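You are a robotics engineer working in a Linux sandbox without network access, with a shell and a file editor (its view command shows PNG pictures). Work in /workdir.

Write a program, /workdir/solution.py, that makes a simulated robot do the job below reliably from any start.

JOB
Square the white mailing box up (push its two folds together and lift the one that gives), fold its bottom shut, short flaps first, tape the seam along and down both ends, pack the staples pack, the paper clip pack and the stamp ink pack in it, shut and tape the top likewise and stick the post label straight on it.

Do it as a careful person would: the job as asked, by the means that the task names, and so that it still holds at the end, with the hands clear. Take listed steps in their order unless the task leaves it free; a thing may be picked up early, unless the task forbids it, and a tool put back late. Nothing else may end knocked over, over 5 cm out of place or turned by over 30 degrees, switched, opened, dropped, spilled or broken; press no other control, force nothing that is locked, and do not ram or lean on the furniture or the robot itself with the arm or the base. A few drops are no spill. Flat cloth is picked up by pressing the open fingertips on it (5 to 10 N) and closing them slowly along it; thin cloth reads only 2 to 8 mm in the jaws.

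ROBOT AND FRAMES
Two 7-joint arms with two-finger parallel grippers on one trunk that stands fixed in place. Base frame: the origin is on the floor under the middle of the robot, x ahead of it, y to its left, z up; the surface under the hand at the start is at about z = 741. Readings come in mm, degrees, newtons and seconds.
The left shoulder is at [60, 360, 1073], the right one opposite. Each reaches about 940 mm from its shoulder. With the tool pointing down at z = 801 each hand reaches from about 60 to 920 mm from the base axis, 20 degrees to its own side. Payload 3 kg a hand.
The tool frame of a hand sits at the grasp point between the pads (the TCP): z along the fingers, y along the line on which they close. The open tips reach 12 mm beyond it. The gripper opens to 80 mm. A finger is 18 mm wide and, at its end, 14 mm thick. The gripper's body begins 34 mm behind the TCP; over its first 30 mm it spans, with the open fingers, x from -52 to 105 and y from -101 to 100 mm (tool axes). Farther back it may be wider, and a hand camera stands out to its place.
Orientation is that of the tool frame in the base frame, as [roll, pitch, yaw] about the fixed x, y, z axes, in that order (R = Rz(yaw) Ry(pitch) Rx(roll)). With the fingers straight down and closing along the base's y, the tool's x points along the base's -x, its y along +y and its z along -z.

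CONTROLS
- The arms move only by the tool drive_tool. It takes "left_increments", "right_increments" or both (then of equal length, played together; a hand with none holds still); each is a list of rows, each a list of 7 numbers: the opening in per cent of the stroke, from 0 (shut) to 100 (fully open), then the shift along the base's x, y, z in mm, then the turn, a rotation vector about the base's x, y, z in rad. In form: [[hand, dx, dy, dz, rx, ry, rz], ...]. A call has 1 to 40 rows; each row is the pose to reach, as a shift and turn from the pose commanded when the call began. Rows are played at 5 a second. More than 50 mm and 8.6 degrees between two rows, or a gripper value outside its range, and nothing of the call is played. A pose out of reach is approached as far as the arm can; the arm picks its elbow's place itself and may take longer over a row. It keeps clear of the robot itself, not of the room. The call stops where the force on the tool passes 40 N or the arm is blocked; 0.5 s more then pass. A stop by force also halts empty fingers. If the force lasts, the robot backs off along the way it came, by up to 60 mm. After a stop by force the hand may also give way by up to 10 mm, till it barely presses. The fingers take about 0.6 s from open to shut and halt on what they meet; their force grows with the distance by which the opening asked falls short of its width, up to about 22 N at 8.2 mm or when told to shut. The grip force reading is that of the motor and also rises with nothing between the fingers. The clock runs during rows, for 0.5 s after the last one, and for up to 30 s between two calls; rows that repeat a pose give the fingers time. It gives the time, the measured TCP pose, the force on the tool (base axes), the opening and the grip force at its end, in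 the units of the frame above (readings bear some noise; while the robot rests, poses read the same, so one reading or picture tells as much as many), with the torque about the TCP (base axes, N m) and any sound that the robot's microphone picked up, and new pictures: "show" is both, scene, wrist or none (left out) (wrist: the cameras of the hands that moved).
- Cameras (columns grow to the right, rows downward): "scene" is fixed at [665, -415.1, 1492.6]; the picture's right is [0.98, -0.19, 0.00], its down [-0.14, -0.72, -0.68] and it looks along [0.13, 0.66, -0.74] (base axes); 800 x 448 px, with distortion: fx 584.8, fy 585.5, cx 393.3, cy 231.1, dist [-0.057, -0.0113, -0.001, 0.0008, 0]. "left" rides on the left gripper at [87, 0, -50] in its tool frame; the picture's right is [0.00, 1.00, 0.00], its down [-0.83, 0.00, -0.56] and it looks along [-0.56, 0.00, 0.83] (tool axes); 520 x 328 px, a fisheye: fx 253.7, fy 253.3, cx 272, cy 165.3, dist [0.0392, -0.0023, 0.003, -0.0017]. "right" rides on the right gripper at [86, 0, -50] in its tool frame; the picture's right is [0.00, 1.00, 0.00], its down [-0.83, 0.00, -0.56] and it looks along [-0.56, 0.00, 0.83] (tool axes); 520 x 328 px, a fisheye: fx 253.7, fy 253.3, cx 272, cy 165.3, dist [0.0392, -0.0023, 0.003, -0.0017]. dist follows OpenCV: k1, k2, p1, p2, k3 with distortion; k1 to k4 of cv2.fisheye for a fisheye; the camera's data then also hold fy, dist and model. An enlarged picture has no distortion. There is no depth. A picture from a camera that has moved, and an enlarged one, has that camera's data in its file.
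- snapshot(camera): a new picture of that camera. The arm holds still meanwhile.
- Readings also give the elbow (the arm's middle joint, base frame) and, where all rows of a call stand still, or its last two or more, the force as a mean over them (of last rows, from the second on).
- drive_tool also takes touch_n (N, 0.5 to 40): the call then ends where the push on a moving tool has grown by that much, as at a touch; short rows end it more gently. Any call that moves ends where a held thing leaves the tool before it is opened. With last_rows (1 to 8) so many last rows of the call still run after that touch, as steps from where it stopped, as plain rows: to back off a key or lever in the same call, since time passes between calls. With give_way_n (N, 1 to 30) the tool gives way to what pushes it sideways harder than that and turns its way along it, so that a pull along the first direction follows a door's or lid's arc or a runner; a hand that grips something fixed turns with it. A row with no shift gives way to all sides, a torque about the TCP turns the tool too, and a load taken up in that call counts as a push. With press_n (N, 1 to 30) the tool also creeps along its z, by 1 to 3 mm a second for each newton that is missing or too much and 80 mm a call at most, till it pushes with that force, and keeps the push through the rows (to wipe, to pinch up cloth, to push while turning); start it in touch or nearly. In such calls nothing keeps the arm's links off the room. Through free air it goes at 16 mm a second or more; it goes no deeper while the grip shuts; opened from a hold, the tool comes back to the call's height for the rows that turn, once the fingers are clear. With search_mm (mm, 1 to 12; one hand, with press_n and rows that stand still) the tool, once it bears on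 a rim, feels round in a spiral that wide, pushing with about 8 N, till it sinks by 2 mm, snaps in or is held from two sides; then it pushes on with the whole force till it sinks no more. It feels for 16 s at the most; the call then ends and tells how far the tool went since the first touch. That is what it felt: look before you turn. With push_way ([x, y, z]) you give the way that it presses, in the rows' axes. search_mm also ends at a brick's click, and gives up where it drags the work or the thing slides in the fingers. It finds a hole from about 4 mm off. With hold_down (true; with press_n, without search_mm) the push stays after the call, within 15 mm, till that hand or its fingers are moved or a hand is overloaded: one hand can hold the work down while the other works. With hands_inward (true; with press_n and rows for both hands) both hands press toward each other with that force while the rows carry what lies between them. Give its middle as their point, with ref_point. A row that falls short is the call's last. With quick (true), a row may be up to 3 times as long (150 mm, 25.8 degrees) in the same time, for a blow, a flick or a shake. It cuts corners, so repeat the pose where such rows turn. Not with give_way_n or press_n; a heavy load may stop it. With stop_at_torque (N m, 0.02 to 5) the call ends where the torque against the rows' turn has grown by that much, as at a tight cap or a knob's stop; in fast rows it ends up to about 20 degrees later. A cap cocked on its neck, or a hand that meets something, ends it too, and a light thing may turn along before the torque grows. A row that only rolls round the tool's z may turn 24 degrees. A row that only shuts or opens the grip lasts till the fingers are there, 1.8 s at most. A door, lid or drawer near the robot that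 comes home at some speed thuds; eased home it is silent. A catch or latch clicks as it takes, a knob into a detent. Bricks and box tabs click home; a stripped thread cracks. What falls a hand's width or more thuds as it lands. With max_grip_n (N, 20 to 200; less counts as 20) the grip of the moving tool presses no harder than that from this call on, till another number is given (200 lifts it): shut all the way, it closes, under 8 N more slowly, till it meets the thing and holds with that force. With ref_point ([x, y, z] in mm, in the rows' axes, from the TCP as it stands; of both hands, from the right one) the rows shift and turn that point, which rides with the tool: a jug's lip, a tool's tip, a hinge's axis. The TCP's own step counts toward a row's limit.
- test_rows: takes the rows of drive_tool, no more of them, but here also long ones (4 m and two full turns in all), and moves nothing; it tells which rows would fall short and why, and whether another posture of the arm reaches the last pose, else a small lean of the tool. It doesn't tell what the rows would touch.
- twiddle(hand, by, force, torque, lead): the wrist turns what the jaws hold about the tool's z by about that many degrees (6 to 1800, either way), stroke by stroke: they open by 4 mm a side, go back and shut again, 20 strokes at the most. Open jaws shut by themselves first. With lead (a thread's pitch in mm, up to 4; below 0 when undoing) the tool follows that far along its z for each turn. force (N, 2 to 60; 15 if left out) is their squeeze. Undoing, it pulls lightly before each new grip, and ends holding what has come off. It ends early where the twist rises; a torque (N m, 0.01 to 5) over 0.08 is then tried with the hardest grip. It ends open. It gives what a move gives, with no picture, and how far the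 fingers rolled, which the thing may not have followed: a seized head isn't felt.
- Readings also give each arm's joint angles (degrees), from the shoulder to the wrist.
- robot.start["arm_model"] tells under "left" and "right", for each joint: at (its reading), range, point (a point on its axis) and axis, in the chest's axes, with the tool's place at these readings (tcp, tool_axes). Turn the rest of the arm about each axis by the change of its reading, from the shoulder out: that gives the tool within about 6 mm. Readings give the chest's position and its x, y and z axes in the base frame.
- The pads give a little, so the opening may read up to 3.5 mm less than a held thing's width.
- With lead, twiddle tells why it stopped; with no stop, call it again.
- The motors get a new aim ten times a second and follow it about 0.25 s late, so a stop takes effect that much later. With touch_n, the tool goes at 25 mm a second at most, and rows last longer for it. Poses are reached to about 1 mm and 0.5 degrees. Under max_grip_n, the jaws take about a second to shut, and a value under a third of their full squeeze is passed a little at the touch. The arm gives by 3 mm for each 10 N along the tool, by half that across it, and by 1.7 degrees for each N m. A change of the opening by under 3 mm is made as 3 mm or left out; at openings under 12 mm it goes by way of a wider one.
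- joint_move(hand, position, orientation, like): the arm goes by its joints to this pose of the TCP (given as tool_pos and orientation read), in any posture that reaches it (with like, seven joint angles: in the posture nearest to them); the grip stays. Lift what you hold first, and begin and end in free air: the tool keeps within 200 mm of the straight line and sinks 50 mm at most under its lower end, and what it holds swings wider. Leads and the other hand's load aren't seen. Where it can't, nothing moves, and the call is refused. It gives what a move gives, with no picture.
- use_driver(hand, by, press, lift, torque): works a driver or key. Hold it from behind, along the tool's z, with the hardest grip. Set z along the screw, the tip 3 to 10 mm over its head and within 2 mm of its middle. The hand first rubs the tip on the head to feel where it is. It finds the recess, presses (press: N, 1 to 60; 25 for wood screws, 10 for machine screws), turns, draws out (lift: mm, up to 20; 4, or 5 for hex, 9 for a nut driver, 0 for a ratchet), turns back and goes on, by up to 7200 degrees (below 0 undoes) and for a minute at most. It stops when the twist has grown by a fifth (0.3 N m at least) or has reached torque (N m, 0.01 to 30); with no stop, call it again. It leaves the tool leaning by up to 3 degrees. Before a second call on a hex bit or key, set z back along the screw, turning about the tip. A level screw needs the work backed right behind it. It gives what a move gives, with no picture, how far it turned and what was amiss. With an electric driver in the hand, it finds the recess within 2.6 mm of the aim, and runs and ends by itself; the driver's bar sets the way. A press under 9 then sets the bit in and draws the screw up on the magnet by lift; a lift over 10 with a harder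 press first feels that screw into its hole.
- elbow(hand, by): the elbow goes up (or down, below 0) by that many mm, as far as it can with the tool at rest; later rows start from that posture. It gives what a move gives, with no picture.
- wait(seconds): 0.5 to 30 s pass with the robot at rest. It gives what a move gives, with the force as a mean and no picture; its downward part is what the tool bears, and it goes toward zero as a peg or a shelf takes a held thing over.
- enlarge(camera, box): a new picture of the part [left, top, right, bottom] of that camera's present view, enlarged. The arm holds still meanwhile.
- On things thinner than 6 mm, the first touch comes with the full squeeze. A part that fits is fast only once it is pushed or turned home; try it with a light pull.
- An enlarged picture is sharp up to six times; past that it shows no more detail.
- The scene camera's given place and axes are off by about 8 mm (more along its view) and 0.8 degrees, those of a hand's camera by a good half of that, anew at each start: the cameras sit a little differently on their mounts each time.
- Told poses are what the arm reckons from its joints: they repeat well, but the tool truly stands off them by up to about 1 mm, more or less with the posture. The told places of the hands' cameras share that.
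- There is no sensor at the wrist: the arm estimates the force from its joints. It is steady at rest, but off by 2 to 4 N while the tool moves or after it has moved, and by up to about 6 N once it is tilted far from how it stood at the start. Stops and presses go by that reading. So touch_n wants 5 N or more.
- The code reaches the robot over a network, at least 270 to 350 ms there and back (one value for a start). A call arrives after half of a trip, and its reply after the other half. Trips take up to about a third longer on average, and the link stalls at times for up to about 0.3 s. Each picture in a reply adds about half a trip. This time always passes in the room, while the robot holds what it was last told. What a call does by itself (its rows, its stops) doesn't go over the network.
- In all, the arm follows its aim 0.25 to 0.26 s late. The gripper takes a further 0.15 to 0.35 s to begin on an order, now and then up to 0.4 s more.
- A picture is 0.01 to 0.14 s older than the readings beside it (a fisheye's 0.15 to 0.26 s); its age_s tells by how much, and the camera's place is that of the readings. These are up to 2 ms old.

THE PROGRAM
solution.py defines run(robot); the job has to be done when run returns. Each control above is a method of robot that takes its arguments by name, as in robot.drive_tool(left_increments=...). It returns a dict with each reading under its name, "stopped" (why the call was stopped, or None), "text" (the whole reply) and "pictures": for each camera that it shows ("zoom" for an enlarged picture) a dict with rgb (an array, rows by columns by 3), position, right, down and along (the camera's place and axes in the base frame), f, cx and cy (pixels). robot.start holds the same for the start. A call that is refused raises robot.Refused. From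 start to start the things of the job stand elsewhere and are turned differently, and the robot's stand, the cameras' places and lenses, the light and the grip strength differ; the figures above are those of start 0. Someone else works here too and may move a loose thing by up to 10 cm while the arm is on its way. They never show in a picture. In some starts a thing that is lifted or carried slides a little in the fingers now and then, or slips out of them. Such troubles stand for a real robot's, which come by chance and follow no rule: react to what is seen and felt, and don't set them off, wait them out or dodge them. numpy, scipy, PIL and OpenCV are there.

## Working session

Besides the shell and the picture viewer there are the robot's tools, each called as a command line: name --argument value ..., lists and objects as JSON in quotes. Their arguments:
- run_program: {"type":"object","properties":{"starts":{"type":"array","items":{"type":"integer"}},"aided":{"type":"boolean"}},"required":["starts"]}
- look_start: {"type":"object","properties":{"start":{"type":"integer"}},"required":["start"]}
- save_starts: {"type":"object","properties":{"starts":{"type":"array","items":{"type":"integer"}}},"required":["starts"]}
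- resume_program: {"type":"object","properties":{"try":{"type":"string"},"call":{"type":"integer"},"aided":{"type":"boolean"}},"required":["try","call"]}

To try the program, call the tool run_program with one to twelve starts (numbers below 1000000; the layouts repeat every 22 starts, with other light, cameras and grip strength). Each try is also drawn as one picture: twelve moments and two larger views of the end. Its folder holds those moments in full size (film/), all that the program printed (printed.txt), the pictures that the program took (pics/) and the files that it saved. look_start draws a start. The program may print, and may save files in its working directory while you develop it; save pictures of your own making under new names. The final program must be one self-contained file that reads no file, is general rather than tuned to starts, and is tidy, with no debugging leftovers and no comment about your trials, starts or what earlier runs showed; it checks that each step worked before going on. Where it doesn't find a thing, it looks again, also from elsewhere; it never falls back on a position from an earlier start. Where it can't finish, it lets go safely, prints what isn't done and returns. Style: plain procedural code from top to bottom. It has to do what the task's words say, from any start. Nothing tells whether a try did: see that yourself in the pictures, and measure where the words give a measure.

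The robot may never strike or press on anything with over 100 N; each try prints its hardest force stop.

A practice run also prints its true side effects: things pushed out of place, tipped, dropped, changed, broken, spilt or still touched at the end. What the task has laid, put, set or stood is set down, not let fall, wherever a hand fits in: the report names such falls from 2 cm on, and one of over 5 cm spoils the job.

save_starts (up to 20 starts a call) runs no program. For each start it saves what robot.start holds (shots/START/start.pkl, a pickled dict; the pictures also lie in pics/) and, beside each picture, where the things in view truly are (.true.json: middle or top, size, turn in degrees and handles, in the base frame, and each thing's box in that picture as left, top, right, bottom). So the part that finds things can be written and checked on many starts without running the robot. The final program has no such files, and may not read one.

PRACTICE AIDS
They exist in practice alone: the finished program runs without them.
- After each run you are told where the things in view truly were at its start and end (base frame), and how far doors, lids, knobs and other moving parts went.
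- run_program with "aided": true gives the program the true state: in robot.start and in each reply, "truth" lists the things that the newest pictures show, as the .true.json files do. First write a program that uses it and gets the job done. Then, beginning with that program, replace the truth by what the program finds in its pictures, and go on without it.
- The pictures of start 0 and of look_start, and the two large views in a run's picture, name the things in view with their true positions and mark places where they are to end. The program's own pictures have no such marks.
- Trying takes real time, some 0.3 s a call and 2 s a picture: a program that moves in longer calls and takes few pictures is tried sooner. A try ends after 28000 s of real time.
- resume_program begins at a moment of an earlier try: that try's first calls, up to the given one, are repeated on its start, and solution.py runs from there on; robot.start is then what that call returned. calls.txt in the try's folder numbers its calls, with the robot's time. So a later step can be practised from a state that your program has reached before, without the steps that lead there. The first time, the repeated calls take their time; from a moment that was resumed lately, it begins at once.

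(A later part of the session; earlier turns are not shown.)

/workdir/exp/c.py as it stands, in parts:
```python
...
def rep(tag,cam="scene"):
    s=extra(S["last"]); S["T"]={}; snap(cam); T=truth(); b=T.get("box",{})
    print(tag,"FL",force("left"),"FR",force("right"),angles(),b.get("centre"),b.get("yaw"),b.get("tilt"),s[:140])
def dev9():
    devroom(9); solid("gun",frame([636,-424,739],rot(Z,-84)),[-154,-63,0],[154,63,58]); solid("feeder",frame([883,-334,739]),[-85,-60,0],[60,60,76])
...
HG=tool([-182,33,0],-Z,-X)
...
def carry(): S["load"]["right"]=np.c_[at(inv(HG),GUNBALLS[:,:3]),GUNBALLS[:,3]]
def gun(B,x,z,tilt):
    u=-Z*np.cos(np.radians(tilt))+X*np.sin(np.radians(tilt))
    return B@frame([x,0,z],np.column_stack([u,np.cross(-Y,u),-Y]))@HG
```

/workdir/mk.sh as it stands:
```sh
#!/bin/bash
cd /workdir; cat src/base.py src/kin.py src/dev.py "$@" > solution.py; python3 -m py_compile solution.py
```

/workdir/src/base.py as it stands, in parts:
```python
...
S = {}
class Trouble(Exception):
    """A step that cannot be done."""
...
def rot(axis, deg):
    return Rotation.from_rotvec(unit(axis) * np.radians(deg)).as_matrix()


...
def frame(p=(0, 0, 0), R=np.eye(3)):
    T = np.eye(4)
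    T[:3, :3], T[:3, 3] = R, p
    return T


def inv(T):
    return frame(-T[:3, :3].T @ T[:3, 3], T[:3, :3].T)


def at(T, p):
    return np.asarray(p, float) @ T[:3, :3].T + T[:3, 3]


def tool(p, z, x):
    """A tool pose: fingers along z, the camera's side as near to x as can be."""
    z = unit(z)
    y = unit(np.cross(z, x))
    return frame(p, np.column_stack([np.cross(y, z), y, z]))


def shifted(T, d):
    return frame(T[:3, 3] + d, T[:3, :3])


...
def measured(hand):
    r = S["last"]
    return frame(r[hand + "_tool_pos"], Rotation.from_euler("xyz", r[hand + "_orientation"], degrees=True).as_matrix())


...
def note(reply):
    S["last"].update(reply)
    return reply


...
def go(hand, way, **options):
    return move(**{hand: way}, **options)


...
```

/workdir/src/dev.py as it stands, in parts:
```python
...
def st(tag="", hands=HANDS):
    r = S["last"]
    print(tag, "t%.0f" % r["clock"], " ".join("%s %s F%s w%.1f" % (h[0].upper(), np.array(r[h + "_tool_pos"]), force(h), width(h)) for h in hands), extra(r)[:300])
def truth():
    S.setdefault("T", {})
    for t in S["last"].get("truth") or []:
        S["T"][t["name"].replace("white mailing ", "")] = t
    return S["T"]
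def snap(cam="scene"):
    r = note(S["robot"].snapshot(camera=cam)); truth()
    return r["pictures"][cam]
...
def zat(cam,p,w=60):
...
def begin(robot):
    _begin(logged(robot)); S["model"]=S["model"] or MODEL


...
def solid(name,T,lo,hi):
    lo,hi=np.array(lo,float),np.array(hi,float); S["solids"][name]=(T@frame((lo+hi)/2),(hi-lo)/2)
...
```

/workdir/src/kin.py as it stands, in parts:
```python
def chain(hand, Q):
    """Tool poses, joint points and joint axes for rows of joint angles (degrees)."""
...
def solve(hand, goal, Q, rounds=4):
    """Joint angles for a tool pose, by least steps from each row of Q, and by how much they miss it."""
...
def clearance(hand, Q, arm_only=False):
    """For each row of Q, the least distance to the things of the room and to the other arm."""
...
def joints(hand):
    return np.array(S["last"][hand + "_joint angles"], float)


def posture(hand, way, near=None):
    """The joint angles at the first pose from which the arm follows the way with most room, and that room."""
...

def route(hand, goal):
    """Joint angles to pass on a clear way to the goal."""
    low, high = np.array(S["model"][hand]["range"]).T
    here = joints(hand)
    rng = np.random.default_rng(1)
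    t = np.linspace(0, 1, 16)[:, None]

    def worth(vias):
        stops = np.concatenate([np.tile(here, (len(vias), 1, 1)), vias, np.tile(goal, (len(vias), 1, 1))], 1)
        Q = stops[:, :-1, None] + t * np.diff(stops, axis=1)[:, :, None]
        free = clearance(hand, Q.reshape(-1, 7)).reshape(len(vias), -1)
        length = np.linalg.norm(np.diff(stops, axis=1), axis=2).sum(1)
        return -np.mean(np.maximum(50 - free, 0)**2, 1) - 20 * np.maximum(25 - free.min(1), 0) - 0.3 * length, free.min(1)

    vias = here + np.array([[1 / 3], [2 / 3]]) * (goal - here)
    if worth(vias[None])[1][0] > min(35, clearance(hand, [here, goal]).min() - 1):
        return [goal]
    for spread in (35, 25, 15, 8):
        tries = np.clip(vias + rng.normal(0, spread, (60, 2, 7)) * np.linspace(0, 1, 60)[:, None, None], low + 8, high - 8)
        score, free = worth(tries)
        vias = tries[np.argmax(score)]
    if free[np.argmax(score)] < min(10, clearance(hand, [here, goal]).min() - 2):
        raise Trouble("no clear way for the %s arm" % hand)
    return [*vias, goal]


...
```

```bash
cd /workdir && cat exp/e5.py exp/e6.py exp/e9.py exp/e10.py exp/e11.py
```

```text
def run(robot):
    begin(robot)
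    b=truth()["box"]; c=np.array(b["centre"]); zt=b["foot_top_z"][0]+0.3; c[2]=zt
    e=rot(Z,b["yaw"])@X; n=np.cross(Z,e)
    d=lambda deg: np.array([np.cos(np.radians(deg)),np.sin(np.radians(deg))])
    def hand(p,tilt,side,k,x):
        T=tool([0,0,0],-side*e*np.sin(np.radians(tilt))-Z*np.cos(np.radians(tilt)),x)
        return shifted(T,c+p[0]*e+p[1]*Z-at(T,k))
    def rep(tag):
        s=extra(S["last"]); snap("scene"); T=truth(); B=np.array([e,Z]).T
        print(tag,"FL",force("left")@B,"FR",force("right")@B,angles()[-20:], "R",(at(measured("right"),[0,0,12])-c)@B, "C",(np.array(T["box back wall"]["pivot"])-c)@B,T["box"]["centre"],T["box"]["yaw"],s[:100])
    S["grip"]={"left":50,"right":50}
    L=lambda p,t=0: hand((p[0]-18*np.cos(np.radians(t)),p[1]),t,-1,[9,0,12],-e); R=lambda p,t=0: hand(p,t,1,[9,0,12],-e)
    move(left=L((-125,150)),right=R((268,150)))
    move(left=L((-120,1)),right=R((266,1)),step=20)
    move(left=L((-110+13,1)),right=R((260-13,1)),step=4); rep("in")
    Bp=np.array([110,3.]); 
    C=lambda th,pre: R(Bp+150*d(th)+[-pre,-7-th/20])
    ks=((6,13,0),(12,10,0),(20,7,0),(30,5,0),(40,4,0),(50,3,6),(60,2,14),(72,1,24))
    move(left=[L((-110+pre,1),t) for th,pre,t in ks],right=[C(th,pre) for th,pre,t in ks],step=5); rep(72)
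    ks=((60,1,14),(50,0,6),(40,0,0),(30,-1,0),(22,-4,0),(20,-15,0))
    move(left=[L((-110+max(pre,0),1),t) for th,pre,t in ks],right=[C(th,pre) for th,pre,t in ks],step=12); rep("back")
    th0=truth()["box left wall"]["now"]
    V=lambda th,x,z,t=20: hand(Bp+150*d(th)+[x-37.6,3+z],t,1,[0,20,12],-n)
    go("right",shifted(S["aim"]["right"],60*Z)); S["grip"]["right"]=40
    go("right",[V(th0,15,50),V(th0,15,2)],step=20); rep("V")
    ks=((30,-3,2,0),(40,-4,2,0),(50,-4,2,6),(60,-3,1,14),(70,-2,-2,22),(78,-2,-9,27))
    move(left=[L((-108,1),k[3]) for k in ks],right=[V(*k[:3]) for k in ks],step=6); rep(78)
    move(left=[L((-116,1),27),L((-124,1),27)],right=[V(84,-1,-11),V(90,0,-11)],step=4); rep(90)
    go("left",[L((-160,40),27),L((-330,200),10)]); rep("left off")
    for ks in (((100,1,-10,18),(110,2,-7,10),(120,3,-5,3)),((130,3,-3,0),(138,3,-3,0),(145,3,-2,0)),((135,3,-1,0),(120,3,0,0),(110,3,1,0),(100,3,3,0),(95,3,30,0))):
        go("right",[V(*k) for k in ks],step=6); rep(ks[-1][0])
def run(robot):
    begin(robot); dev9(); S["grip"]={"left":60,"right":60}
    zt=739.3; a=-rot(Z,-101)@X; c=np.array([710.5,-2.5,zt+95]); n=np.cross(a,Z)
    solid("box",frame([710.5,-2.5,zt],rot(Z,-101)),[-113,-126,0],[113,126,156])
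    H=lambda g: 95*np.cos(np.radians(g))+125.5*np.sin(np.radians(g))
    c1=np.array([680,0,zt])
    P=lambda g,up: (1-g/90)*np.array([c[0],c[1],zt])+g/90*c1+(H(g)+up)*Z
    pre=[clamp(c+40*Z,a,170,-45),clamp(c,a,135,-45)]
    roll=[clamp(P(g,5),a,108,g-45) for g in range(0,95,5)]+[clamp(P(90,0),a,108,45)]
    post=[clamp(P(90,0),a,135,45),clamp(P(90,40),a,170,45)]
    for h in HANDS[::-1]: travel(h,seq(pre+roll+post)[h])
    move(**pre[1],step=20); rep("pre")
    move(**clamp(c,a,113-5,-45),step=5); rep("clamp")
    move(**seq(roll[:10]),step=15,turn=6); rep(45)
    move(**seq(roll[10:]),step=15,turn=6); rep(90)
    move(**post[0],step=5); move(**post[1]); rep("rel")
def run(robot):
    begin(robot); dev9(); S["grip"]={"left":80,"right":80}
    zt=739.3; a=-rot(Z,-101)@X; c=np.array([663.7,3.5,865.]); n=np.cross(a,Z)
    solid("box",frame(c,rot(Z,-101)),[-113,-79,-126],[113,79,126])
    move(left=shifted(S["aim"]["left"],40*a),right=shifted(S["aim"]["right"],-40*a))
    def P(d,hh,t=15):
        out={}
        for h,s in (("left",1),("right",-1)):
            o=s*a
            T=tool([0,0,0],-o*np.sin(np.radians(t))-Z*np.cos(np.radians(t)),-n)
            out[h]=shifted(T,c+(111.5-d)*o+(47+hh)*Z-at(T,[0,-40*s,12]))
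        return out
    pol=lambda f,r: (r*np.sin(np.radians(f)),r*np.cos(np.radians(f)))
    way=[P(-50,60),P(-25,48),P(0,42),P(15,28),P(24,10),P(26,-5),P(26,-18),P(20,-28)]
    for h in HANDS: travel(h,seq(way)[h])
    move(**seq(way[1:4]),step=6); rep(45)
    move(**seq(way[4:6]),step=6); rep(90)
    back=[P(24,-24),P(28,-5),P(26,20)]
    for f,hold in ((152,0),(152,15),(162,0),(170,0)):
        move(**seq(way[5:]+[P(*pol(f,35),t=15 if f<165 else 10)]),step=5); rep(f)
        if hold: note(robot.wait(seconds=hold))
        move(**seq(back),step=8); rep("rel")
def run(robot):
    begin(robot); dev9(); S["grip"]={"left":80,"right":80}
    zt=739.3; a=-rot(Z,-100)@X; c=np.array([662.6,3.5,865.]); n=np.cross(a,Z)
    solid("box",frame(c,rot(Z,-100)),[-113,-79,-126],[113,79,126])
    move(left=shifted(S["aim"]["left"],90*Z),right=shifted(S["aim"]["right"],90*Z)); S["grip"]["right"]=30; go("right",S["aim"]["right"]); travel("left",tool([600,280,1000],-Z,-Y))
    B0=frame(c,rot(Z,79.3)); c1=np.array([655,-13,865.]); B1=frame(c1)
    G=tool([0,-77,110],-Z,-X)
    way=[shifted(B0@G,60*Z)]+[between(B0,B1,t)@G for t in np.linspace(0,1,10)]
    travel("right",way); go("right",way[1],step=15); print(grip("right",0)); go("right",way[2:],step=20,turn=6); grip("right",30); go("right",shifted(way[-1],60*Z)); rep("yaw")
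    solid("box",B1,[-113,-79,-126],[113,79,126])
    P=lambda *k: flap(c1,Y,77,50.5,*k)
    S["grip"]={"left":70,"right":70}
    way=[P(0,50,28,-40),P(0,50,28,-10)]+[P(f,50-f/9,28,f/30) for f in range(15,91,15)]
    for h in HANDS[::-1]: travel(h,seq(way)[h])
    move(**seq(way[1:5]),step=6); rep(45)
    move(**seq(way[5:]),step=6); rep(90); note(robot.wait(seconds=30))
    move(**seq([P(70,42,28),P(50,45,28),P(20,50,28),P(20,50,28,-60)]),step=8); rep("rel")
def run(robot):
    begin(robot); dev9(); S["grip"]={"left":60,"right":45}
    B=frame([658,-13,917.])
    solid("box",B,[-113,-79,-178],[113,79,45])
    move(left=shifted(S["aim"]["left"],40*Z),right=shifted(S["aim"]["right"],40*Z))
    G=frame([636,-424,768],rot(Z,-84))@frame([141.5,-50.5,0])
    travel("right",[shifted(G@HG,100*Z),G@HG]); go("right",G@HG,step=20); print(grip("right",0)); del S["solids"]["gun"]; carry()
    go("right",shifted(G@HG,150*Z),step=20)
    L=lambda h,t=10: B@tool([-50,0,h+13.4],rot(Y,-t)@-Z,-X)
    travel("left",[L(80),L(0)]); go("left",L(45),step=15); go("left",L(-14),step=6); rep("hold")
    way=[gun(B,160,-55,0),gun(B,125,-55,0),gun(B,125,12,0),gun(B,0,12,20),gun(B,-125,12,55),gun(B,-125,-55,55)]
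    travel("right",way); rep("ready"); snap("left"); snap("right")
```

View /workdir/start0/pics/000_scene.png

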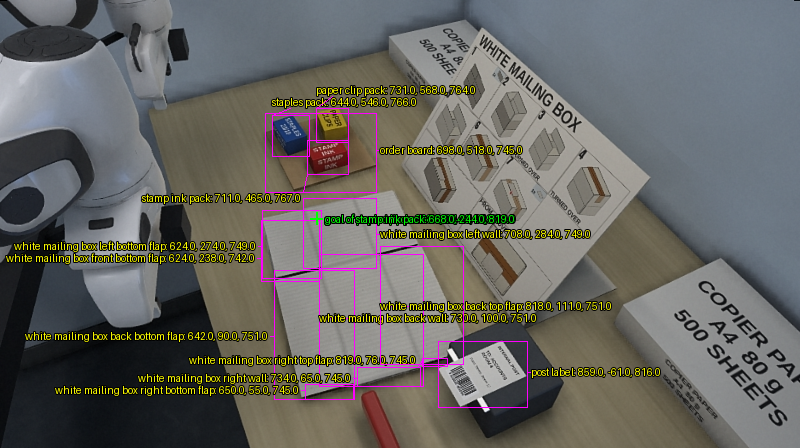

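```bash
cd /workdir && cat off.py k2.py && ls runs | tail -5 && ls v && cat runs/033*/printed.txt | cut -c1-300 && tail -30 runs/033*/calls.txt | cut -c1-200
```

```text
import json,glob,pickle,sys,os
exec(open('/workdir/src/base.py').read())
np.set_printoptions(precision=1, suppress=True, linewidth=200)
def load(path):
    c=json.load(open(path[:-4]+'.json'))
    for k in ('position','right','down','along','dist'):
        if k in c: c[k]=np.array(c[k],float)
    c['rgb']=cv2.imread(path)[...,::-1].copy()
    return c
def pic(run,n):
    return load(glob.glob('/workdir/runs/%03d_*/pics/%03d_*.png'%(run,n))[0])
def ortho(cam,T,x0,x1,y0,y1,s=1):
    xs=np.arange(x0,x1,1/s); ys=np.arange(y1,y0,-1/s)
    G=np.stack(list(np.meshgrid(xs,ys))+[np.zeros((len(ys),len(xs)))],-1)
    uv=project(cam,at(T,G)).astype(np.float32)
    return cv2.remap(cam['rgb'],uv[...,0],uv[...,1],cv2.INTER_LINEAR)
def grid(m,x0,x1,y0,y1,s,d=20):
    m=m.copy()
    for x in range(int(np.ceil(x0/d))*d,x1,d):
        u=int((x-x0)*s); m[::4,u]=(255,255,0); cv2.putText(m,str(x),(u+2,12),0,0.35,(255,255,0),1)
    for y in range(int(np.ceil(y0/d))*d+d,y1,d):
        v=int((y1-y)*s); m[v,::4]=(255,255,0); cv2.putText(m,str(y),(2,v-2),0,0.35,(255,255,0),1)
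    return m
def show(m,name='a'): cv2.imwrite('/workdir/v/%s.png'%name,m[...,::-1] if m.ndim==3 else m)
def truths(i):
    T={}
    for c in ['scene','left','right']:
        for t in json.load(open(f'/workdir/shots/{i}/pics/000_{c}.true.json'))['things']: T[t['name'].replace('white mailing ','')]=t
    return T
def start(i): return pickle.load(open(f'/workdir/shots/{i}/start.pkl','rb'))
exec(open('/workdir/src/kin.py').read())
_d=start(9); S.update(model=_d['arm_model'],chest=_d['chest position'])

_dv=open('/workdir/src/dev.py').read(); exec(_dv[_dv.index('ROOMS='):])
S.update(solids={},load={},grip={'left':60,'right':60},last=dict(_d))
import os; os.environ['OMP_NUM_THREADS']='1'; os.environ['OPENBLAS_NUM_THREADS']='1'
exec(open('off.py').read())
from multiprocessing import Pool
def gunp(B,x,z,tilt,HG):
    u=-Z*np.cos(np.radians(tilt))+X*np.sin(np.radians(tilt))
    return B@frame([x,0,z],np.column_stack([u,np.cross(-Y,u),-Y]))@HG
def f(a):
    phi,beta,cam,y0=a; out=[]
    HG=tool([-182,33,0],-Z*np.cos(np.radians(beta))+X*np.sin(np.radians(beta)),cam*X)
    for i in (9,8,7,10,17,16):
        devroom(i); r=[]
        for top in (178,104):
            B=S['room']@frame([660,y0,top],rot(Z,-phi))
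            way=[gunp(B,*k,HG) for k in ((150,-55,0),(125,12,0),(0,12,10),(-125,12,55),(-125,-55,55),(-125,-55,25))]
            q,room=posture('right',way); r.append(room)
        out.append(min(r))
    return a,np.round(out),q
for a,o,q in Pool().map(f,[(p,b,c,y) for y in (-20,) for b,c in ((0,-1),(12,-1),(0,1),(25,1)) for p in (0,15,30,45,60,90)]): print(a,o,q)
029_start9
030_start9
031_start9
032_start9
033_start9
a.png
all0.png
all1.png
all2.png
all3.png
travel right [ -6.7  19.1   4.  126.4  -2.3  34.5  83. ] room 35
22.1
travel left [ 23.1  19.4  13.5 104.3 -13.5  49.3  43.7] room 39
hold FL [-3.5  2.3 24.9] FR [ 0.1  0.5 -3.4] babof=90.5 fbof=90.5 lbof=98.7 rbof=98.3 batf=1 rtf=-0 baw=92.6 lw=87.4 rw=87.4 [661.0, 63.0, 865.0] -180.0 90 
travel right [ 28.2  83.  -64.5  34.4 154.4  92.8  81.8] room 7
Traceback (most recent call last):
  File "solution.py", line 389, in run
    travel("right",way); rep("ready"); snap("left"); snap("right")
    ~~~~~~^^^^^^^^^^^^^
  File "solution.py", line 283, in travel
    note(S["robot"].joint_move(hand=hand, position=T[:3, 3].tolist(), like=q.tolist(),
         ~~~~~~~~~~~~~~~~~~~~~^^^^^^^^^^^^^^^^^^^^^^^^^^^^^^^^^^^^^^^^^^^^^^^^^^^^^^^^
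Refused: it found no way there; nothing moved
92 196.3 s joint_move
93 198.7 s drive_tool
94 201.2 s joint_move
95 203.4 s joint_move
96 204.9 s drive_tool
97 208.9 s drive_tool
98 209.3 s snapshot
99 211.9 s drive_tool
100 212.3 s snapshot
101 243.4 s wait
102 247.7 s drive_tool
103 248.1 s snapshot
104 249.8 s drive_tool
105 251.9 s joint_move
106 253.9 s joint_move
107 255.0 s drive_tool
108 256.9 s drive_tool
109 258.4 s drive_tool
110 260.9 s drive_tool
111 263.2 s joint_move
112 265.2 s joint_move
113 266.6 s joint_move
114 267.7 s drive_tool
115 269.2 s drive_tool
116 272.1 s drive_tool
117 272.4 s snapshot
118 275.7 s joint_move
119 278.4 s joint_move
120 282.9 s joint_move
121 286.1 s joint_move
```

```bash
cd /workdir && python3 - <<'E'
s=open('src/kin.py').read()
i=s.index('def route(')
s=s[:i]+'''def route(hand, goal, seed=0):
    """Joint angles to pass on a clear way to the goal."""
    low, high = np.array(S["model"][hand]["range"]).T
    here = joints(hand)
    rng = np.random.default_rng(seed)
    t = np.linspace(0, 1, 14)[:, None]
    ends = clearance(hand, [here, goal]).min()

    def worth(vias):
        stops = np.concatenate([np.tile(here, (len(vias), 1, 1)), vias, np.tile(goal, (len(vias), 1, 1))], 1)
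        Q = (stops[:, :-1, None] + t * np.diff(stops, axis=1)[:, :, None]).reshape(-1, 7)
        free = clearance(hand, Q).reshape(len(vias), -1)
        path = chain(hand, Q)[0][:, :3, 3].reshape(len(vias), -1, 3)
        length = np.linalg.norm(np.diff(stops, axis=1), axis=2).sum(1) + np.linalg.norm(np.diff(path, axis=1), axis=2).sum(1) / 2
        return -np.mean(np.maximum(50 - free, 0)**2, 1) - 30 * np.maximum(25 - free.min(1), 0) - 0.3 * length, free.min(1)

    def raised(q):
        T, out = chain(hand, q)[0][0], Y if hand == "left" else -Y
        steps = (0 * Z, 80 * Z, 180 * Z, 280 * Z, 150 * (Z - X), 100 * Z + 150 * out)
        return [solve(hand, shifted(T, d), q, 10)[0][0] for d in steps]

    vias = here + np.array([[1 / 3], [2 / 3]]) * (goal - here)
    if not seed and worth(vias[None])[1][0] > min(35, ends - 1):
        return [goal]
    tries = np.clip([vias] + [[a, b] for b in raised(goal) for a in raised(here)], low + 5, high - 5)
    for spread in (16, 8, 0):
        score, free = worth(tries)
        best = np.argmax(score + seed * rng.normal(0, 30, len(score)))
        vias = tries[best]
        tries = np.clip(vias + rng.normal(0, spread, (40, 2, 7)) * np.linspace(0, 1, 40)[:, None, None], low + 5, high - 5)
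    print("route", vias, "free %.0f ends %.0f" % (free[best], ends))  # DEV
    if free[best] < min(10, ends - 2):
        raise Trouble("no clear way for the %s arm" % hand)
    return [*vias, goal]


def travel(hand, way):
    """Bring the hand through free air to the first pose of a way, in a posture that suits the rest of it."""
    way = [way] if isinstance(way, np.ndarray) else list(way)
    goal, room = posture(hand, way)
    print("travel", hand, goal, "room %.0f" % room)  # DEV
    if room < -3:
        raise Trouble("the %s arm cannot reach its work" % hand)
    for seed in range(4):
        try:
            for stop in route(hand, goal, seed):
                here = joints(hand)
                far = np.abs(stop - here)
                for q in np.linspace(here, stop, int(far[:6].max() / 50) + 2)[1:] if far.max() > 3 else []:
                    T = chain(hand, q)[0][0]
                    angles = Rotation.from_matrix(T[:3, :3]).as_euler("xyz", degrees=True)
                    note(S["robot"].joint_move(hand=hand, position=T[:3, 3].tolist(), orientation=angles.tolist(), like=q.tolist()))
                    S["aim"][hand] = T
            return go(hand, way[0])
        except S["robot"].Refused as e:
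            print("refused", e, q)  # DEV
    raise Trouble("no clear way for the %s arm" % hand)
'''
open('src/kin.py','w').write(s)
E
cat > exp/e12.py <<'E'
def run(robot):
    begin(robot); dev9(); S["grip"]={"left":60,"right":0}
    B=frame([658,-13,917.])
    solid("box",B,[-113,-79,-178],[113,79,0]); del S["solids"]["gun"]; carry()
    way=[gun(B,170,30,0),gun(B,150,-55,0),gun(B,125,-55,0),gun(B,125,12,0),gun(B,0,12,20),gun(B,-125,12,55),gun(B,-125,-55,55)]
    travel("right",way); rep("ready")
    go("right",way[1],step=20); snap("right")
    print(go("right",gun(B,118,-55,0),step=3,touch_n=5)); st("touch"); print(at(inv(B),at(measured("right")@inv(HG),[0,0,0]))); rep("wall"); snap("left"); snap("right")
    print(list(truth()))
E
./mk.sh exp/c.py exp/e12.py
```

```text
(no output)
```

resume_program --try "033_start9" --call 117 --aided true

```text
start 9: the program crashed; ended at 273 s after 0 calls; force stops 0; side effects: ct box back bottom is still touched; ct box front bottom is still touched; ct gun is still touched; picture: runs/034_start9/film.png
truly, at the start (base frame, mm): white mailing box middle [712.0, 3.0, 740.0], turned -101.0 degrees; staples pack middle [779.0, 320.0, 764.0], turned -85.0 degrees; white mailing box inside top [669.0, 11.0, 817.0], turned -101.0 degrees; paper clip pack middle [869.0, 321.0, 762.0], turned -95.0 degrees; stamp ink pack middle [826.0, 226.0, 765.0], turned -1.0 degrees; post label middle [850.0, -333.0, 814.0], turned -92.0 degrees; white mailing box back bottom flap middle [597.0, -127.0, 750.0], turned to 0.0 degrees (shut 90.0, open 0.0); white mailing box back wall middle [684.0, -144.0, 750.0], turned to 178.0 degrees (shut 90.0, open 0.0); red tape gun middle [636.0, -424.0, 768.0],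 turned -84.0 degrees; white mailing box back top flap middle [771.0, -161.0, 750.0], turned to 0.0 degrees (shut 90.0, open 0.0); white mailing box left bottom flap middle [636.0, 54.0, 747.0], turned to 0.0 degrees (shut 90.0, open 0.0); white mailing box front bottom flap middle [625.0, 20.0, 740.0], turned to 0.0 degrees (shut 90.0, open 0.0); label feeder middle [883.0, -334.0, 776.0], turned -92.0 degrees; white mailing box left wall middle [719.0, 37.0, 747.0], turned to 2.0 degrees (shut 90.0, open 0.0); order board middle [825.0, 281.0, 743.0], turned -89.0 degrees
truly, at the end (base frame, mm): white mailing box middle [661.0, 63.0, 865.0], turned -180.0 degrees; staples pack middle [779.0, 320.0, 764.0], turned -85.0 degrees; paper clip pack middle [869.0, 321.0, 762.0], turned -95.0 degrees; stamp ink pack middle [826.0, 226.0, 765.0], turned -1.0 degrees; post label middle [850.0, -333.0, 814.0], turned -92.0 degrees; white mailing box right bottom flap middle [584.0, -16.0, 906.0], turned to 98.3 degrees (shut 90.0, open 0.0); white mailing box back bottom flap middle [654.0, -53.0, 915.0], turned to 90.5 degrees (shut 90.0, open 0.0); white mailing box front bottom flap middle [661.0, 24.0, 915.0], turned to 90.5 degrees (shut 90.0, open 0.0); red tape gun middle [635.0, -423.0, 918.0], turned -84.0 degrees; white mailing box back wall middle [654.0, -91.0, 865.0], turned to 92.6 degrees (shut 90.0, open 0.0); white mailing box left bottom flap middle [732.0, -13.0, 906.0], turned to 98.7 degrees (shut 90.0, open 0.0); white mailing box left wall middle [770.0, -14.0, 865.0], turned to 87.4 degrees (shut 90.0, open 0.0); white mailing box front top flap middle [661.0, 63.0, 776.0], turned to -0.0 degrees (shut 90.0, open 0.0); label feeder middle [883.0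, -334.0, 776.0], turned -92.0 degrees; order board middle [825.0, 281.0, 743.0], turned -89.0 degrees; mailing box leaflet middle [1045.0, -42.0, 871.0], turned -88.0 degrees
truly, parts that move: white mailing box back bottom flap turns from 90 (shut) to 0 (open) degrees: 0 at the start, 0 to 90.5 on the way, 90.5 at the end; white mailing box back wall turns from 90 (shut) to 0 (open) degrees: 178 at the start, 92.6 to 178 on the way, 92.6 at the end; white mailing box back top flap turns from 90 (shut) to 0 (open) degrees: 0 at the start, -0.1 to 1 on the way, 1 at the end; white mailing box left bottom flap turns from 90 (shut) to 0 (open) degrees: 0 at the start, 0 to 98.7 on the way, 98.7 at the end; white mailing box front bottom flap turns from 90 (shut) to 0 (open) degrees: 0 at the start, 0 to 90.5 on the way, 90.5 at the end; white mailing box left wall turns from 90 (shut) to 0 (open) degrees: 2 at the start, 2 to 87.4 on the way, 87.4 at the end; white mailing box right bottom flap turns from 90 (shut) to 0 (open) degrees: 98.3 at the start, 98.3 to 98.3 on the way, 98.3 at the end; white mailing box right wall turns from 90 (shut) to 0 (open) degrees: 87.4 at the start, 87.4 to 87.4 on the way, 87.4 at the end
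travel right [-6.9 84.5 86.3 33.2  4.8 63.3 92.9] room -9
Traceback (most recent call last):
  File "solution.py", line 397, in run
    travel("right",way); rep("ready")
    ~~~~~~^^^^^^^^^^^^^
  File "solution.py", line 287, in travel
    raise Trouble("the %s arm cannot reach its work" % hand)
<run_path>.Trouble: the right arm cannot reach its work
```

```bash
cd /workdir && sed -i 's/gun(B,170,30,0),gun(B,150,-55,0)/gun(B,135,60,10),gun(B,140,-55,0)/' exp/e12.py && sed -i 's/go("right",way\[1\],step=20)/go("right",[gun(B,140,20,0),way[1]],step=20)/' exp/e12.py && ./mk.sh exp/c.py exp/e12.py
```

```text
(no output)
```

resume_program --try "033_start9" --call 117 --aided true

```text
start 9: the program ran to its end; ended at 289 s after 11 calls; force stops 0; side effects: ct box back bottom is still touched; ct box front bottom is still touched; ct gun is still touched; picture: runs/035_start9/film.png
truly, at the start (base frame, mm): white mailing box middle [712.0, 3.0, 740.0], turned -101.0 degrees; staples pack middle [779.0, 320.0, 764.0], turned -85.0 degrees; white mailing box inside top [669.0, 11.0, 817.0], turned -101.0 degrees; paper clip pack middle [869.0, 321.0, 762.0], turned -95.0 degrees; stamp ink pack middle [826.0, 226.0, 765.0], turned -1.0 degrees; post label middle [850.0, -333.0, 814.0], turned -92.0 degrees; white mailing box back bottom flap middle [597.0, -127.0, 750.0], turned to 0.0 degrees (shut 90.0, open 0.0); white mailing box back wall middle [684.0, -144.0, 750.0], turned to 178.0 degrees (shut 90.0, open 0.0); red tape gun middle [636.0, -424.0, 768.0], turned -84.0 degrees; white mailing box back top flap middle [771.0, -161.0, 750.0], turned to 0.0 degrees (shut 90.0, open 0.0); white mailing box left bottom flap middle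 [636.0, 54.0, 747.0], turned to 0.0 degrees (shut 90.0, open 0.0); white mailing box front bottom flap middle [625.0, 20.0, 740.0], turned to 0.0 degrees (shut 90.0, open 0.0); label feeder middle [883.0, -334.0, 776.0], turned -92.0 degrees; white mailing box left wall middle [719.0, 37.0, 747.0], turned to 2.0 degrees (shut 90.0, open 0.0); order board middle [825.0, 281.0, 743.0], turned -89.0 degrees
truly, at the end (base frame, mm): white mailing box middle [661.0, 62.0, 865.0], turned -180.0 degrees; staples pack middle [779.0, 320.0, 764.0], turned -85.0 degrees; white mailing box inside top [661.0, -14.0, 910.0], turned -180.0 degrees; paper clip pack middle [869.0, 321.0, 762.0], turned -95.0 degrees; stamp ink pack middle [826.0, 226.0, 765.0], turned -1.0 degrees; post label middle [850.0, -333.0, 814.0], turned -92.0 degrees; white mailing box right bottom flap middle [583.0, -16.0, 906.0], turned to 98.3 degrees (shut 90.0, open 0.0); white mailing box back bottom flap middle [654.0, -53.0, 919.0], turned to 85.7 degrees (shut 90.0, open 0.0); white mailing box front bottom flap middle [661.0, 24.0, 918.0], turned to 86.1 degrees (shut 90.0, open 0.0); red tape gun middle [831.0, -13.0, 1004.0], turned -16.0 degrees; white mailing box right wall middle [546.0, -14.0, 865.0], turned to 87.4 degrees (shut 90.0, open 0.0); white mailing box back wall middle [654.0, -91.0, 865.0], turned to 92.6 degrees (shut 90.0, open 0.0); white mailing box left bottom flap middle [732.0, -13.0, 906.0], turned to 98.7 degrees (shut 90.0, open 0.0); white mailing box right top flap middle [546.0, -14.0, 780.0], turned to -0.0 degrees (shut 90.0, open 0.0); white mailing box left wall middle [769.0, -14.0, 865.0], turned to 87.4 degrees (shut 90.0, open 0.0); white mailing box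 front top flap middle [661.0, 63.0, 776.0], turned to -0.3 degrees (shut 90.0, open 0.0)
truly, parts that move: white mailing box back bottom flap turns from 90 (shut) to 0 (open) degrees: 0 at the start, 0 to 90.5 on the way, 85.7 at the end; white mailing box back wall turns from 90 (shut) to 0 (open) degrees: 178 at the start, 92.6 to 178 on the way, 92.6 at the end; white mailing box back top flap turns from 90 (shut) to 0 (open) degrees: 0 at the start, 0 to 0 on the way, 0 at the end; white mailing box left bottom flap turns from 90 (shut) to 0 (open) degrees: 0 at the start, 0 to 98.7 on the way, 98.7 at the end; white mailing box front bottom flap turns from 90 (shut) to 0 (open) degrees: 0 at the start, 0 to 90.5 on the way, 86.1 at the end; white mailing box left wall turns from 90 (shut) to 0 (open) degrees: 2 at the start, 2 to 87.4 on the way, 87.4 at the end; white mailing box right bottom flap turns from 90 (shut) to 0 (open) degrees: 98.3 at the start, 98.3 to 98.3 on the way, 98.3 at the end; white mailing box right wall turns from 90 (shut) to 0 (open) degrees: 87.4 at the start, 87.4 to 87.4 on the way, 87.4 at the end
travel right [-20.1  58.   60.1  68.4  49.4  55.6  66.1] room 24
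route [[ -6.   13.3   4.4 125.4  -1.5  40.8  82.4]
 [-34.   50.   61.2  67.4  49.   70.   74.6]] free 32 ends 32
ready FL [-4.6  1.8 25.2] FR [ 0.4  1.6 -1.3] babof=90.5 fbof=90.5 lbof=98.7 rbof=98.3 ftf=-0.3 rtf=-0 baw=92.6 lw=87.4 rw=87.4 [661.0, 62.0, 865.0] -180.0 90 
stopped in row 8 (right hand): the force on the tool changed by as much as was asked; the commanded pose now lies on the row's line, as far along as the tool got
touch t287 L [608.6 -15.  934. ] F[-2.3  1.6  6.6] w60.0 R [ 813.6  -13.4 1043.3] F[ 2.5  0.5 -1.4] w22.1 stopped in row 8 (right hand): touch
[126.1  -0.8 -56.3]
wall FL [-2.3  1.6  6.6] FR [ 2.5  0.5 -1.4] babof=85.7 fbof=86.1 lbof=98.7 rbof=98.3 ftf=-0.3 rtf=-0 baw=92.6 lw=87.4 rw=87.4 [661.0, 62.0, 865.0] -180.0 90 stopped in row 8 (right hand): touch
['box', 'staples pack', 'box inside', 'paper clip pack', 'stamp ink pack', 'post label', 'box right bottom flap', 'box back bottom flap', 'box front bottom flap', 'red tape gun', 'box right wall', 'box back wall', 'box left bottom flap', 'box right top flap', 'box left wall', 'box front top flap']
```

```bash
cd /workdir && ls runs/035*/pics/*.png | tail; cat tile.py; python3 tile.py -c 2 -w 700 $(ls runs/035*/pics/*.png | tail -4 | xargs -n1 basename | cut -c1-3)
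```

```text
runs/035_start9/pics/154_scene.png
runs/035_start9/pics/159_scene.png
runs/035_start9/pics/161_right.png
runs/035_start9/pics/163_scene.png
runs/035_start9/pics/164_left.png
runs/035_start9/pics/165_right.png
import sys,glob,cv2,numpy as np,os
# usage: tile.py [-r run] [-c cols] [-w width] patterns...
a=sys.argv[1:]; run=sorted(glob.glob('/workdir/runs/*'),key=lambda p:int(os.path.basename(p).split('_')[0]))[-1]; cols=2; W=800; out='a'
while a and a[0] in('-r','-c','-w','-o'):
    if a[0]=='-r': run=glob.glob('/workdir/runs/%03d_*'%int(a[1]))[0]
    if a[0]=='-c': cols=int(a[1])
    if a[0]=='-w': W=int(a[1])
    if a[0]=='-o': out=a[1]
    a=a[2:]
fs=[]
for p in a or ['*']:
    if p=='film': fs+=sorted(glob.glob(run+'/film/*.png'))
    elif p.startswith('/'): fs+=sorted(glob.glob(run+p))
    elif ':' in p:
        lo,hi=p.split(':'); fs+=[f for f in sorted(glob.glob(run+'/pics/*.png'))][int(lo) if lo else None:int(hi) if hi else None]
    else: fs+=[f for f in sorted(glob.glob(run+'/pics/*'+p+'*.png')) if '/000_' not in f]
m0=cv2.imread(fs[0]); H=int(W*m0.shape[0]/m0.shape[1]); ims=[]
for f in fs:
    m=cv2.imread(f); J=f[:-4]+".json"; m=m[::-1,::-1] if os.path.exists(J) and __import__("json").load(open(J))["down"][2]>0.3 else m; s=min(W/m.shape[1],H/m.shape[0]); m=cv2.resize(m,None,fx=s,fy=s,interpolation=cv2.INTER_AREA if s<1 else cv2.INTER_CUBIC)
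    c=np.zeros((H,W,3),np.uint8); c[:m.shape[0],:m.shape[1]]=m[:H,:W]; c=(255*(c/255.)**0.8).astype(np.uint8); cv2.putText(c,os.path.basename(f)[:-4],(4,16),0,0.5,(0,255,255),1); ims.append(c)
while len(ims)%cols: ims.append(ims[0]*0)
cv2.imwrite('/workdir/v/%s.png'%out,np.vstack([np.hstack(ims[i:i+cols]) for i in range(0,len(ims),cols)])); print(run,len(fs))
/workdir/runs/035_start9 4
```

View /workdir/v/a.png

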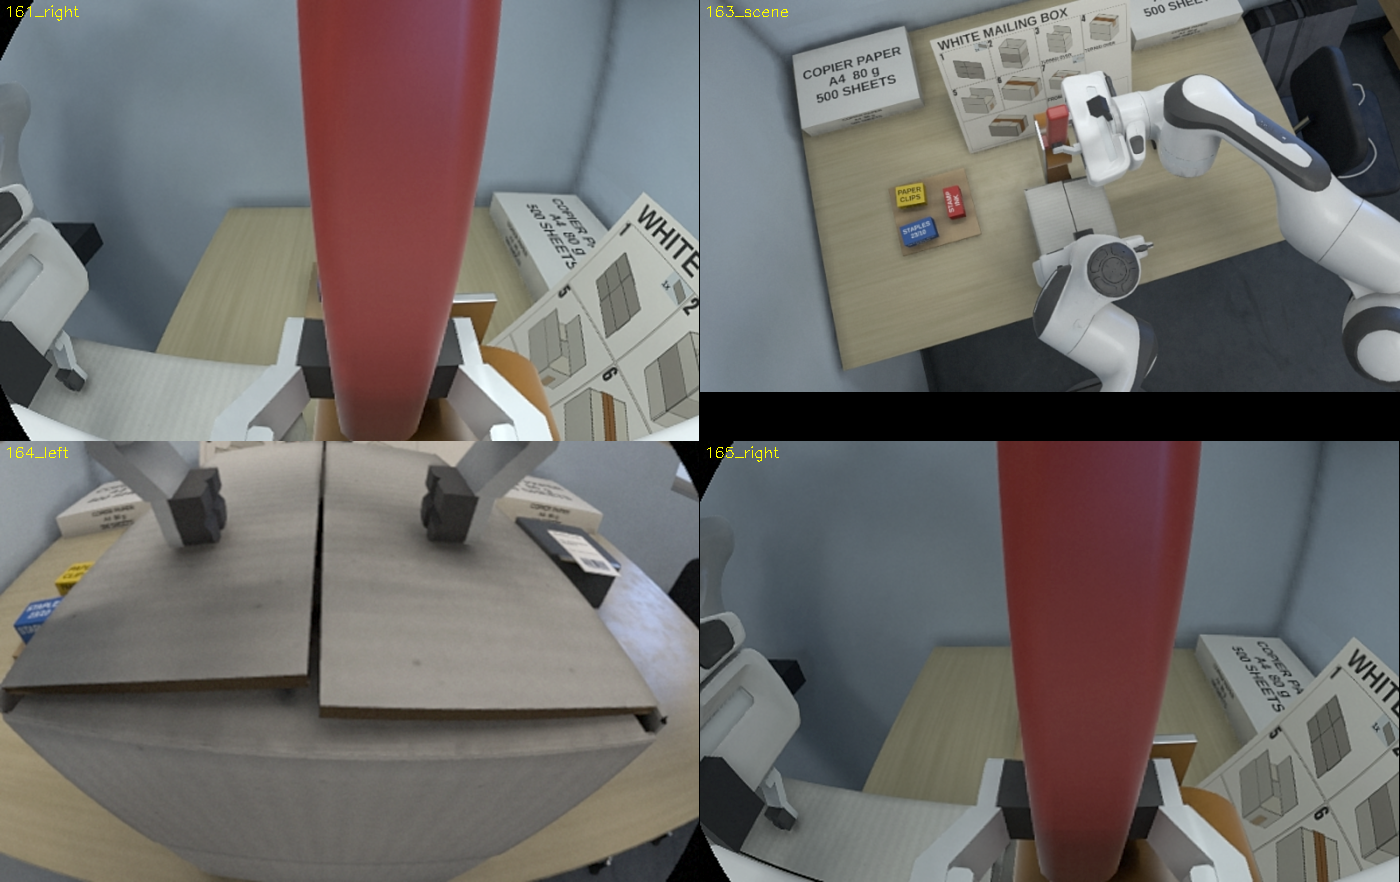

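```bash
cd /workdir
cat >> exp/c.py <<'E'
def gp(B): return at(inv(B),at(measured("right")@inv(HG),[0,0,0]))
E
cat > exp/e13.py <<'E'
def run(robot):
    begin(robot); dev9(); S["grip"]={"left":60,"right":0}
    B=frame([658,-13,917.])
    solid("box",B,[-113,-79,-178],[113,79,0]); del S["solids"]["gun"]; carry()
    go("left",[S["aim"]["left"]]*10,press_n=25,hold_down=True); rep("hold")
    arc=lambda a,r,t: gun(B,113+r*np.cos(np.radians(a)),r*np.sin(np.radians(a)),t)
    for w in ([gun(B,121,-55,0)],[gun(B,121,-30,0)],[gun(B,121,-5,0)],[arc(a,8,0) for a in (0,22,45)],[arc(a,7,0) for a in (67,90)],[gun(B,80,5,0)],[gun(B,40,5,0)]):
        go("right",w,step=5); rep(gp(B))
    zat("scene",at(B,[80,0,0]),70); snap("left"); snap("right")
E
./mk.sh exp/c.py exp/e13.py; tail -1 runs/035*/calls.txt
```

```text
128 288.4 s snapshot
```

resume_program --try "035_start9" --call 128 --aided true

```text
start 9: the program ran to its end; ended at 311 s after 20 calls; force stops 0; side effects: ct box back bottom is still touched; ct box front bottom is still touched; ct gun is still touched; picture: runs/036_start9/film.png
truly, at the start (base frame, mm): white mailing box middle [712.0, 3.0, 740.0], turned -101.0 degrees; staples pack middle [779.0, 320.0, 764.0], turned -85.0 degrees; white mailing box inside top [669.0, 11.0, 817.0], turned -101.0 degrees; paper clip pack middle [869.0, 321.0, 762.0], turned -95.0 degrees; stamp ink pack middle [826.0, 226.0, 765.0], turned -1.0 degrees; post label middle [850.0, -333.0, 814.0], turned -92.0 degrees; white mailing box back bottom flap middle [597.0, -127.0, 750.0], turned to 0.0 degrees (shut 90.0, open 0.0); white mailing box back wall middle [684.0, -144.0, 750.0], turned to 178.0 degrees (shut 90.0, open 0.0);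 red tape gun middle [636.0, -424.0, 768.0], turned -84.0 degrees; white mailing box back top flap middle [771.0, -161.0, 750.0], turned to 0.0 degrees (shut 90.0, open 0.0); white mailing box left bottom flap middle [636.0, 54.0, 747.0], turned to 0.0 degrees (shut 90.0, open 0.0); white mailing box front bottom flap middle [625.0, 20.0, 740.0], turned to 0.0 degrees (shut 90.0, open 0.0); label feeder middle [883.0, -334.0, 776.0], turned -92.0 degrees; white mailing box left wall middle [719.0, 37.0, 747.0], turned to 2.0 degrees (shut 90.0, open 0.0); order board middle [825.0, 281.0, 743.0], turned -89.0 degrees
truly, at the end (base frame, mm): white mailing box middle [661.0, 60.0, 865.0], turned -180.0 degrees; staples pack middle [779.0, 320.0, 764.0], turned -85.0 degrees; white mailing box inside top [661.0, -16.0, 910.0], turned -180.0 degrees; paper clip pack middle [869.0, 321.0, 762.0], turned -95.0 degrees; stamp ink pack middle [826.0, 226.0, 765.0], turned -1.0 degrees; post label middle [850.0, -333.0, 814.0], turned -92.0 degrees; white mailing box right bottom flap middle [584.0, -18.0, 906.0], turned to 98.3 degrees (shut 90.0, open 0.0); white mailing box back bottom flap middle [655.0, -55.0, 915.0], turned to 90.5 degrees (shut 90.0, open 0.0); white mailing box front bottom flap middle [661.0, 22.0, 915.0], turned to 90.5 degrees (shut 90.0, open 0.0); red tape gun middle [746.0, -10.0, 1069.0], turned 172.0 degrees; white mailing box right wall middle [546.0, -17.0, 865.0], turned to 87.4 degrees (shut 90.0, open 0.0); white mailing box back wall middle [655.0, -93.0, 865.0], turned to 92.6 degrees (shut 90.0, open 0.0); white mailing box left bottom flap middle [732.0, -15.0, 906.0], turned to 98.7 degrees (shut 90.0, open 0.0); white mailing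 box right top flap middle [546.0, -16.0, 780.0], turned to -0.0 degrees (shut 90.0, open 0.0); white mailing box left wall middle [770.0, -17.0, 865.0], turned to 87.4 degrees (shut 90.0, open 0.0); white mailing box front top flap middle [661.0, 61.0, 776.0], turned to -1.8 degrees (shut 90.0, open 0.0)
truly, parts that move: white mailing box back bottom flap turns from 90 (shut) to 0 (open) degrees: 0 at the start, 0 to 90.5 on the way, 90.5 at the end; white mailing box back wall turns from 90 (shut) to 0 (open) degrees: 178 at the start, 92.6 to 178 on the way, 92.6 at the end; white mailing box back top flap turns from 90 (shut) to 0 (open) degrees: 0 at the start, 0 to 0 on the way, 0 at the end; white mailing box left bottom flap turns from 90 (shut) to 0 (open) degrees: 0 at the start, 0 to 98.7 on the way, 98.7 at the end; white mailing box front bottom flap turns from 90 (shut) to 0 (open) degrees: 0 at the start, 0 to 90.5 on the way, 90.5 at the end; white mailing box left wall turns from 90 (shut) to 0 (open) degrees: 2 at the start, 2 to 87.4 on the way, 87.4 at the end; white mailing box right bottom flap turns from 90 (shut) to 0 (open) degrees: 98.3 at the start, 98.3 to 98.3 on the way, 98.3 at the end; white mailing box right wall turns from 90 (shut) to 0 (open) degrees: 87.4 at the start, 87.4 to 87.4 on the way, 87.4 at the end
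hold FL [-13.2   2.3  24.3] FR [ 5.   0.6 -0.6] babof=90.5 fbof=90.5 lbof=98.7 rbof=98.3 ftf=-1.8 rtf=-0 baw=92.6 lw=87.4 rw=87.4 [661.0, 60.0, 865.0] -180.0 90 
[125.4  -0.8 -54.4] FL [-13.3   2.3  24.7] FR [ 7.   1.6 -1. ] babof=90.5 fbof=90.5 lbof=98.7 rbof=98.3 ftf=-1.9 rtf=-0 baw=92.6 lw=87.4 rw=87.4 [661.0, 60.0, 865.0] -180.0 90 
[124.   -0.4 -29.5] FL [-13.4   2.1  24.6] FR [ 6.4  1.3 -1.5] babof=90.5 fbof=90.5 lbof=98.7 rbof=98.3 ftf=-1.9 rtf=-0 baw=92.6 lw=87.4 rw=87.4 [661.0, 60.0, 865.0] -180.0 90 heard: rip
[124.4  -0.4  -4.6] FL [-13.    2.5  23.9] FR [6.7 1.3 0.5] babof=90.5 fbof=90.5 lbof=98.7 rbof=98.3 ftf=-1.9 rtf=-0 baw=92.6 lw=87.4 rw=87.4 [661.0, 60.0, 865.0] -180.0 90 heard: rip
[117.8   1.    7.5] FL [-12.9   1.8  24.4] FR [4.3 0.7 1.2] babof=90.5 fbof=90.5 lbof=98.7 rbof=98.3 ftf=-1.9 rtf=-0 baw=92.6 lw=87.4 rw=87.4 [661.0, 60.0, 865.0] -180.0 90 heard: rip
[112.5   1.7  11.4] FL [-12.2   1.8  23.9] FR [5.2 2.2 5.9] babof=90.5 fbof=90.5 lbof=98.7 rbof=98.3 ftf=-1.9 rtf=-0 baw=92.6 lw=87.4 rw=87.4 [661.0, 60.0, 865.0] -180.0 90 
[74.9  2.6 11.4] FL [-9.2  0.5 23.1] FR [ 2.4  2.4 11.2] babof=90.5 fbof=90.5 lbof=98.7 rbof=98.3 ftf=-1.9 rtf=-0 baw=92.6 lw=87.4 rw=87.4 [661.0, 60.0, 865.0] -180.0 90 heard: rip
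[34.1  3.3 11.5] FL [-9.2  0.6 23. ] FR [ 2.8  2.1 12.8] babof=90.5 fbof=90.5 lbof=98.7 rbof=98.3 ftf=-1.8 rtf=-0 baw=92.6 lw=87.4 rw=87.4 [661.0, 60.0, 865.0] -180.0 90 heard: rip
```

```bash
cd /workdir && python3 tile.py -c 2 -w 600 -4:; tail -1 runs/036*/calls.txt
```

```text
/workdir/runs/036_start9 4
148 310.6 s snapshot
```

View /workdir/v/a.png

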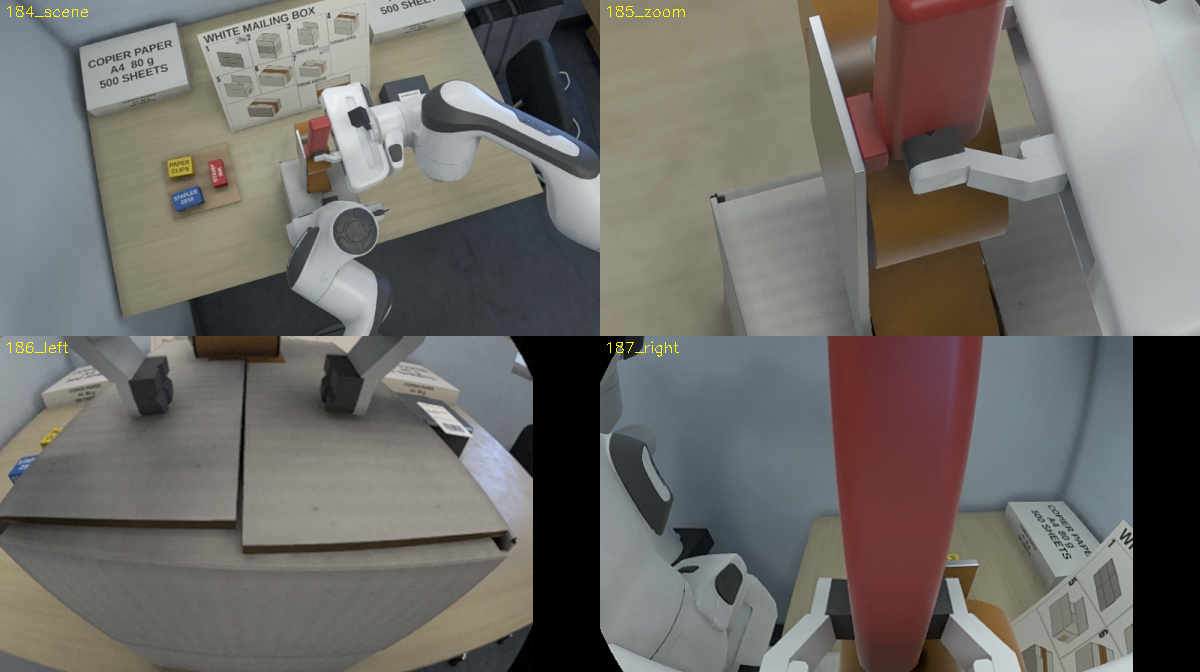

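```bash
cd /workdir
cat > exp/e14.py <<'E'
def run(robot):
    begin(robot); dev9(); S["grip"]={"left":60,"right":0}
    B=frame([658,-15,917.])
    solid("box",B,[-113,-79,-178],[113,79,0]); del S["solids"]["gun"]; carry()
    S["aim"]["right"]=gun(frame([658,-13,917.]),36,5,0)
    go("left",shifted(measured("left"),40*Z),step=8); S["aim"]["left"]=measured("left"); rep("left up"); snap("left")
    L=lambda h: B@tool([0,65+5,h+14.7],rot(X,-25)@-Z,Y)
    S["grip"]["left"]=80
    go("left",shifted(measured("left"),[-30,170,20]))
    travel("left",[shifted(L(50),70*Y),L(0)]); snap("left"); go("left",[L(20),L(-14)],step=8); rep("side"); snap("left")
    arc=lambda a,r,t: gun(B,-113-r*np.cos(np.radians(a)),r*np.sin(np.radians(a)),t)
    for w in ([gun(B,-40,5,28)],[gun(B,-108,6,55)],[arc(a,8,55) for a in (90,67,45)],[arc(a,8,55) for a in (22,0)],[gun(B,-121,-30,55)],[gun(B,-121,-60,55)],[gun(B,-121,-60,45)],[gun(B,-121,-60,38)],[gun(B,-121,-60,31)],[gun(B,-122,-60,24)]):
        go("right",w,step=5,turn=3); rep(gp(B))
    snap("left"); snap("right")
E
./mk.sh exp/c.py exp/e14.py
```

```text
(no output)
```

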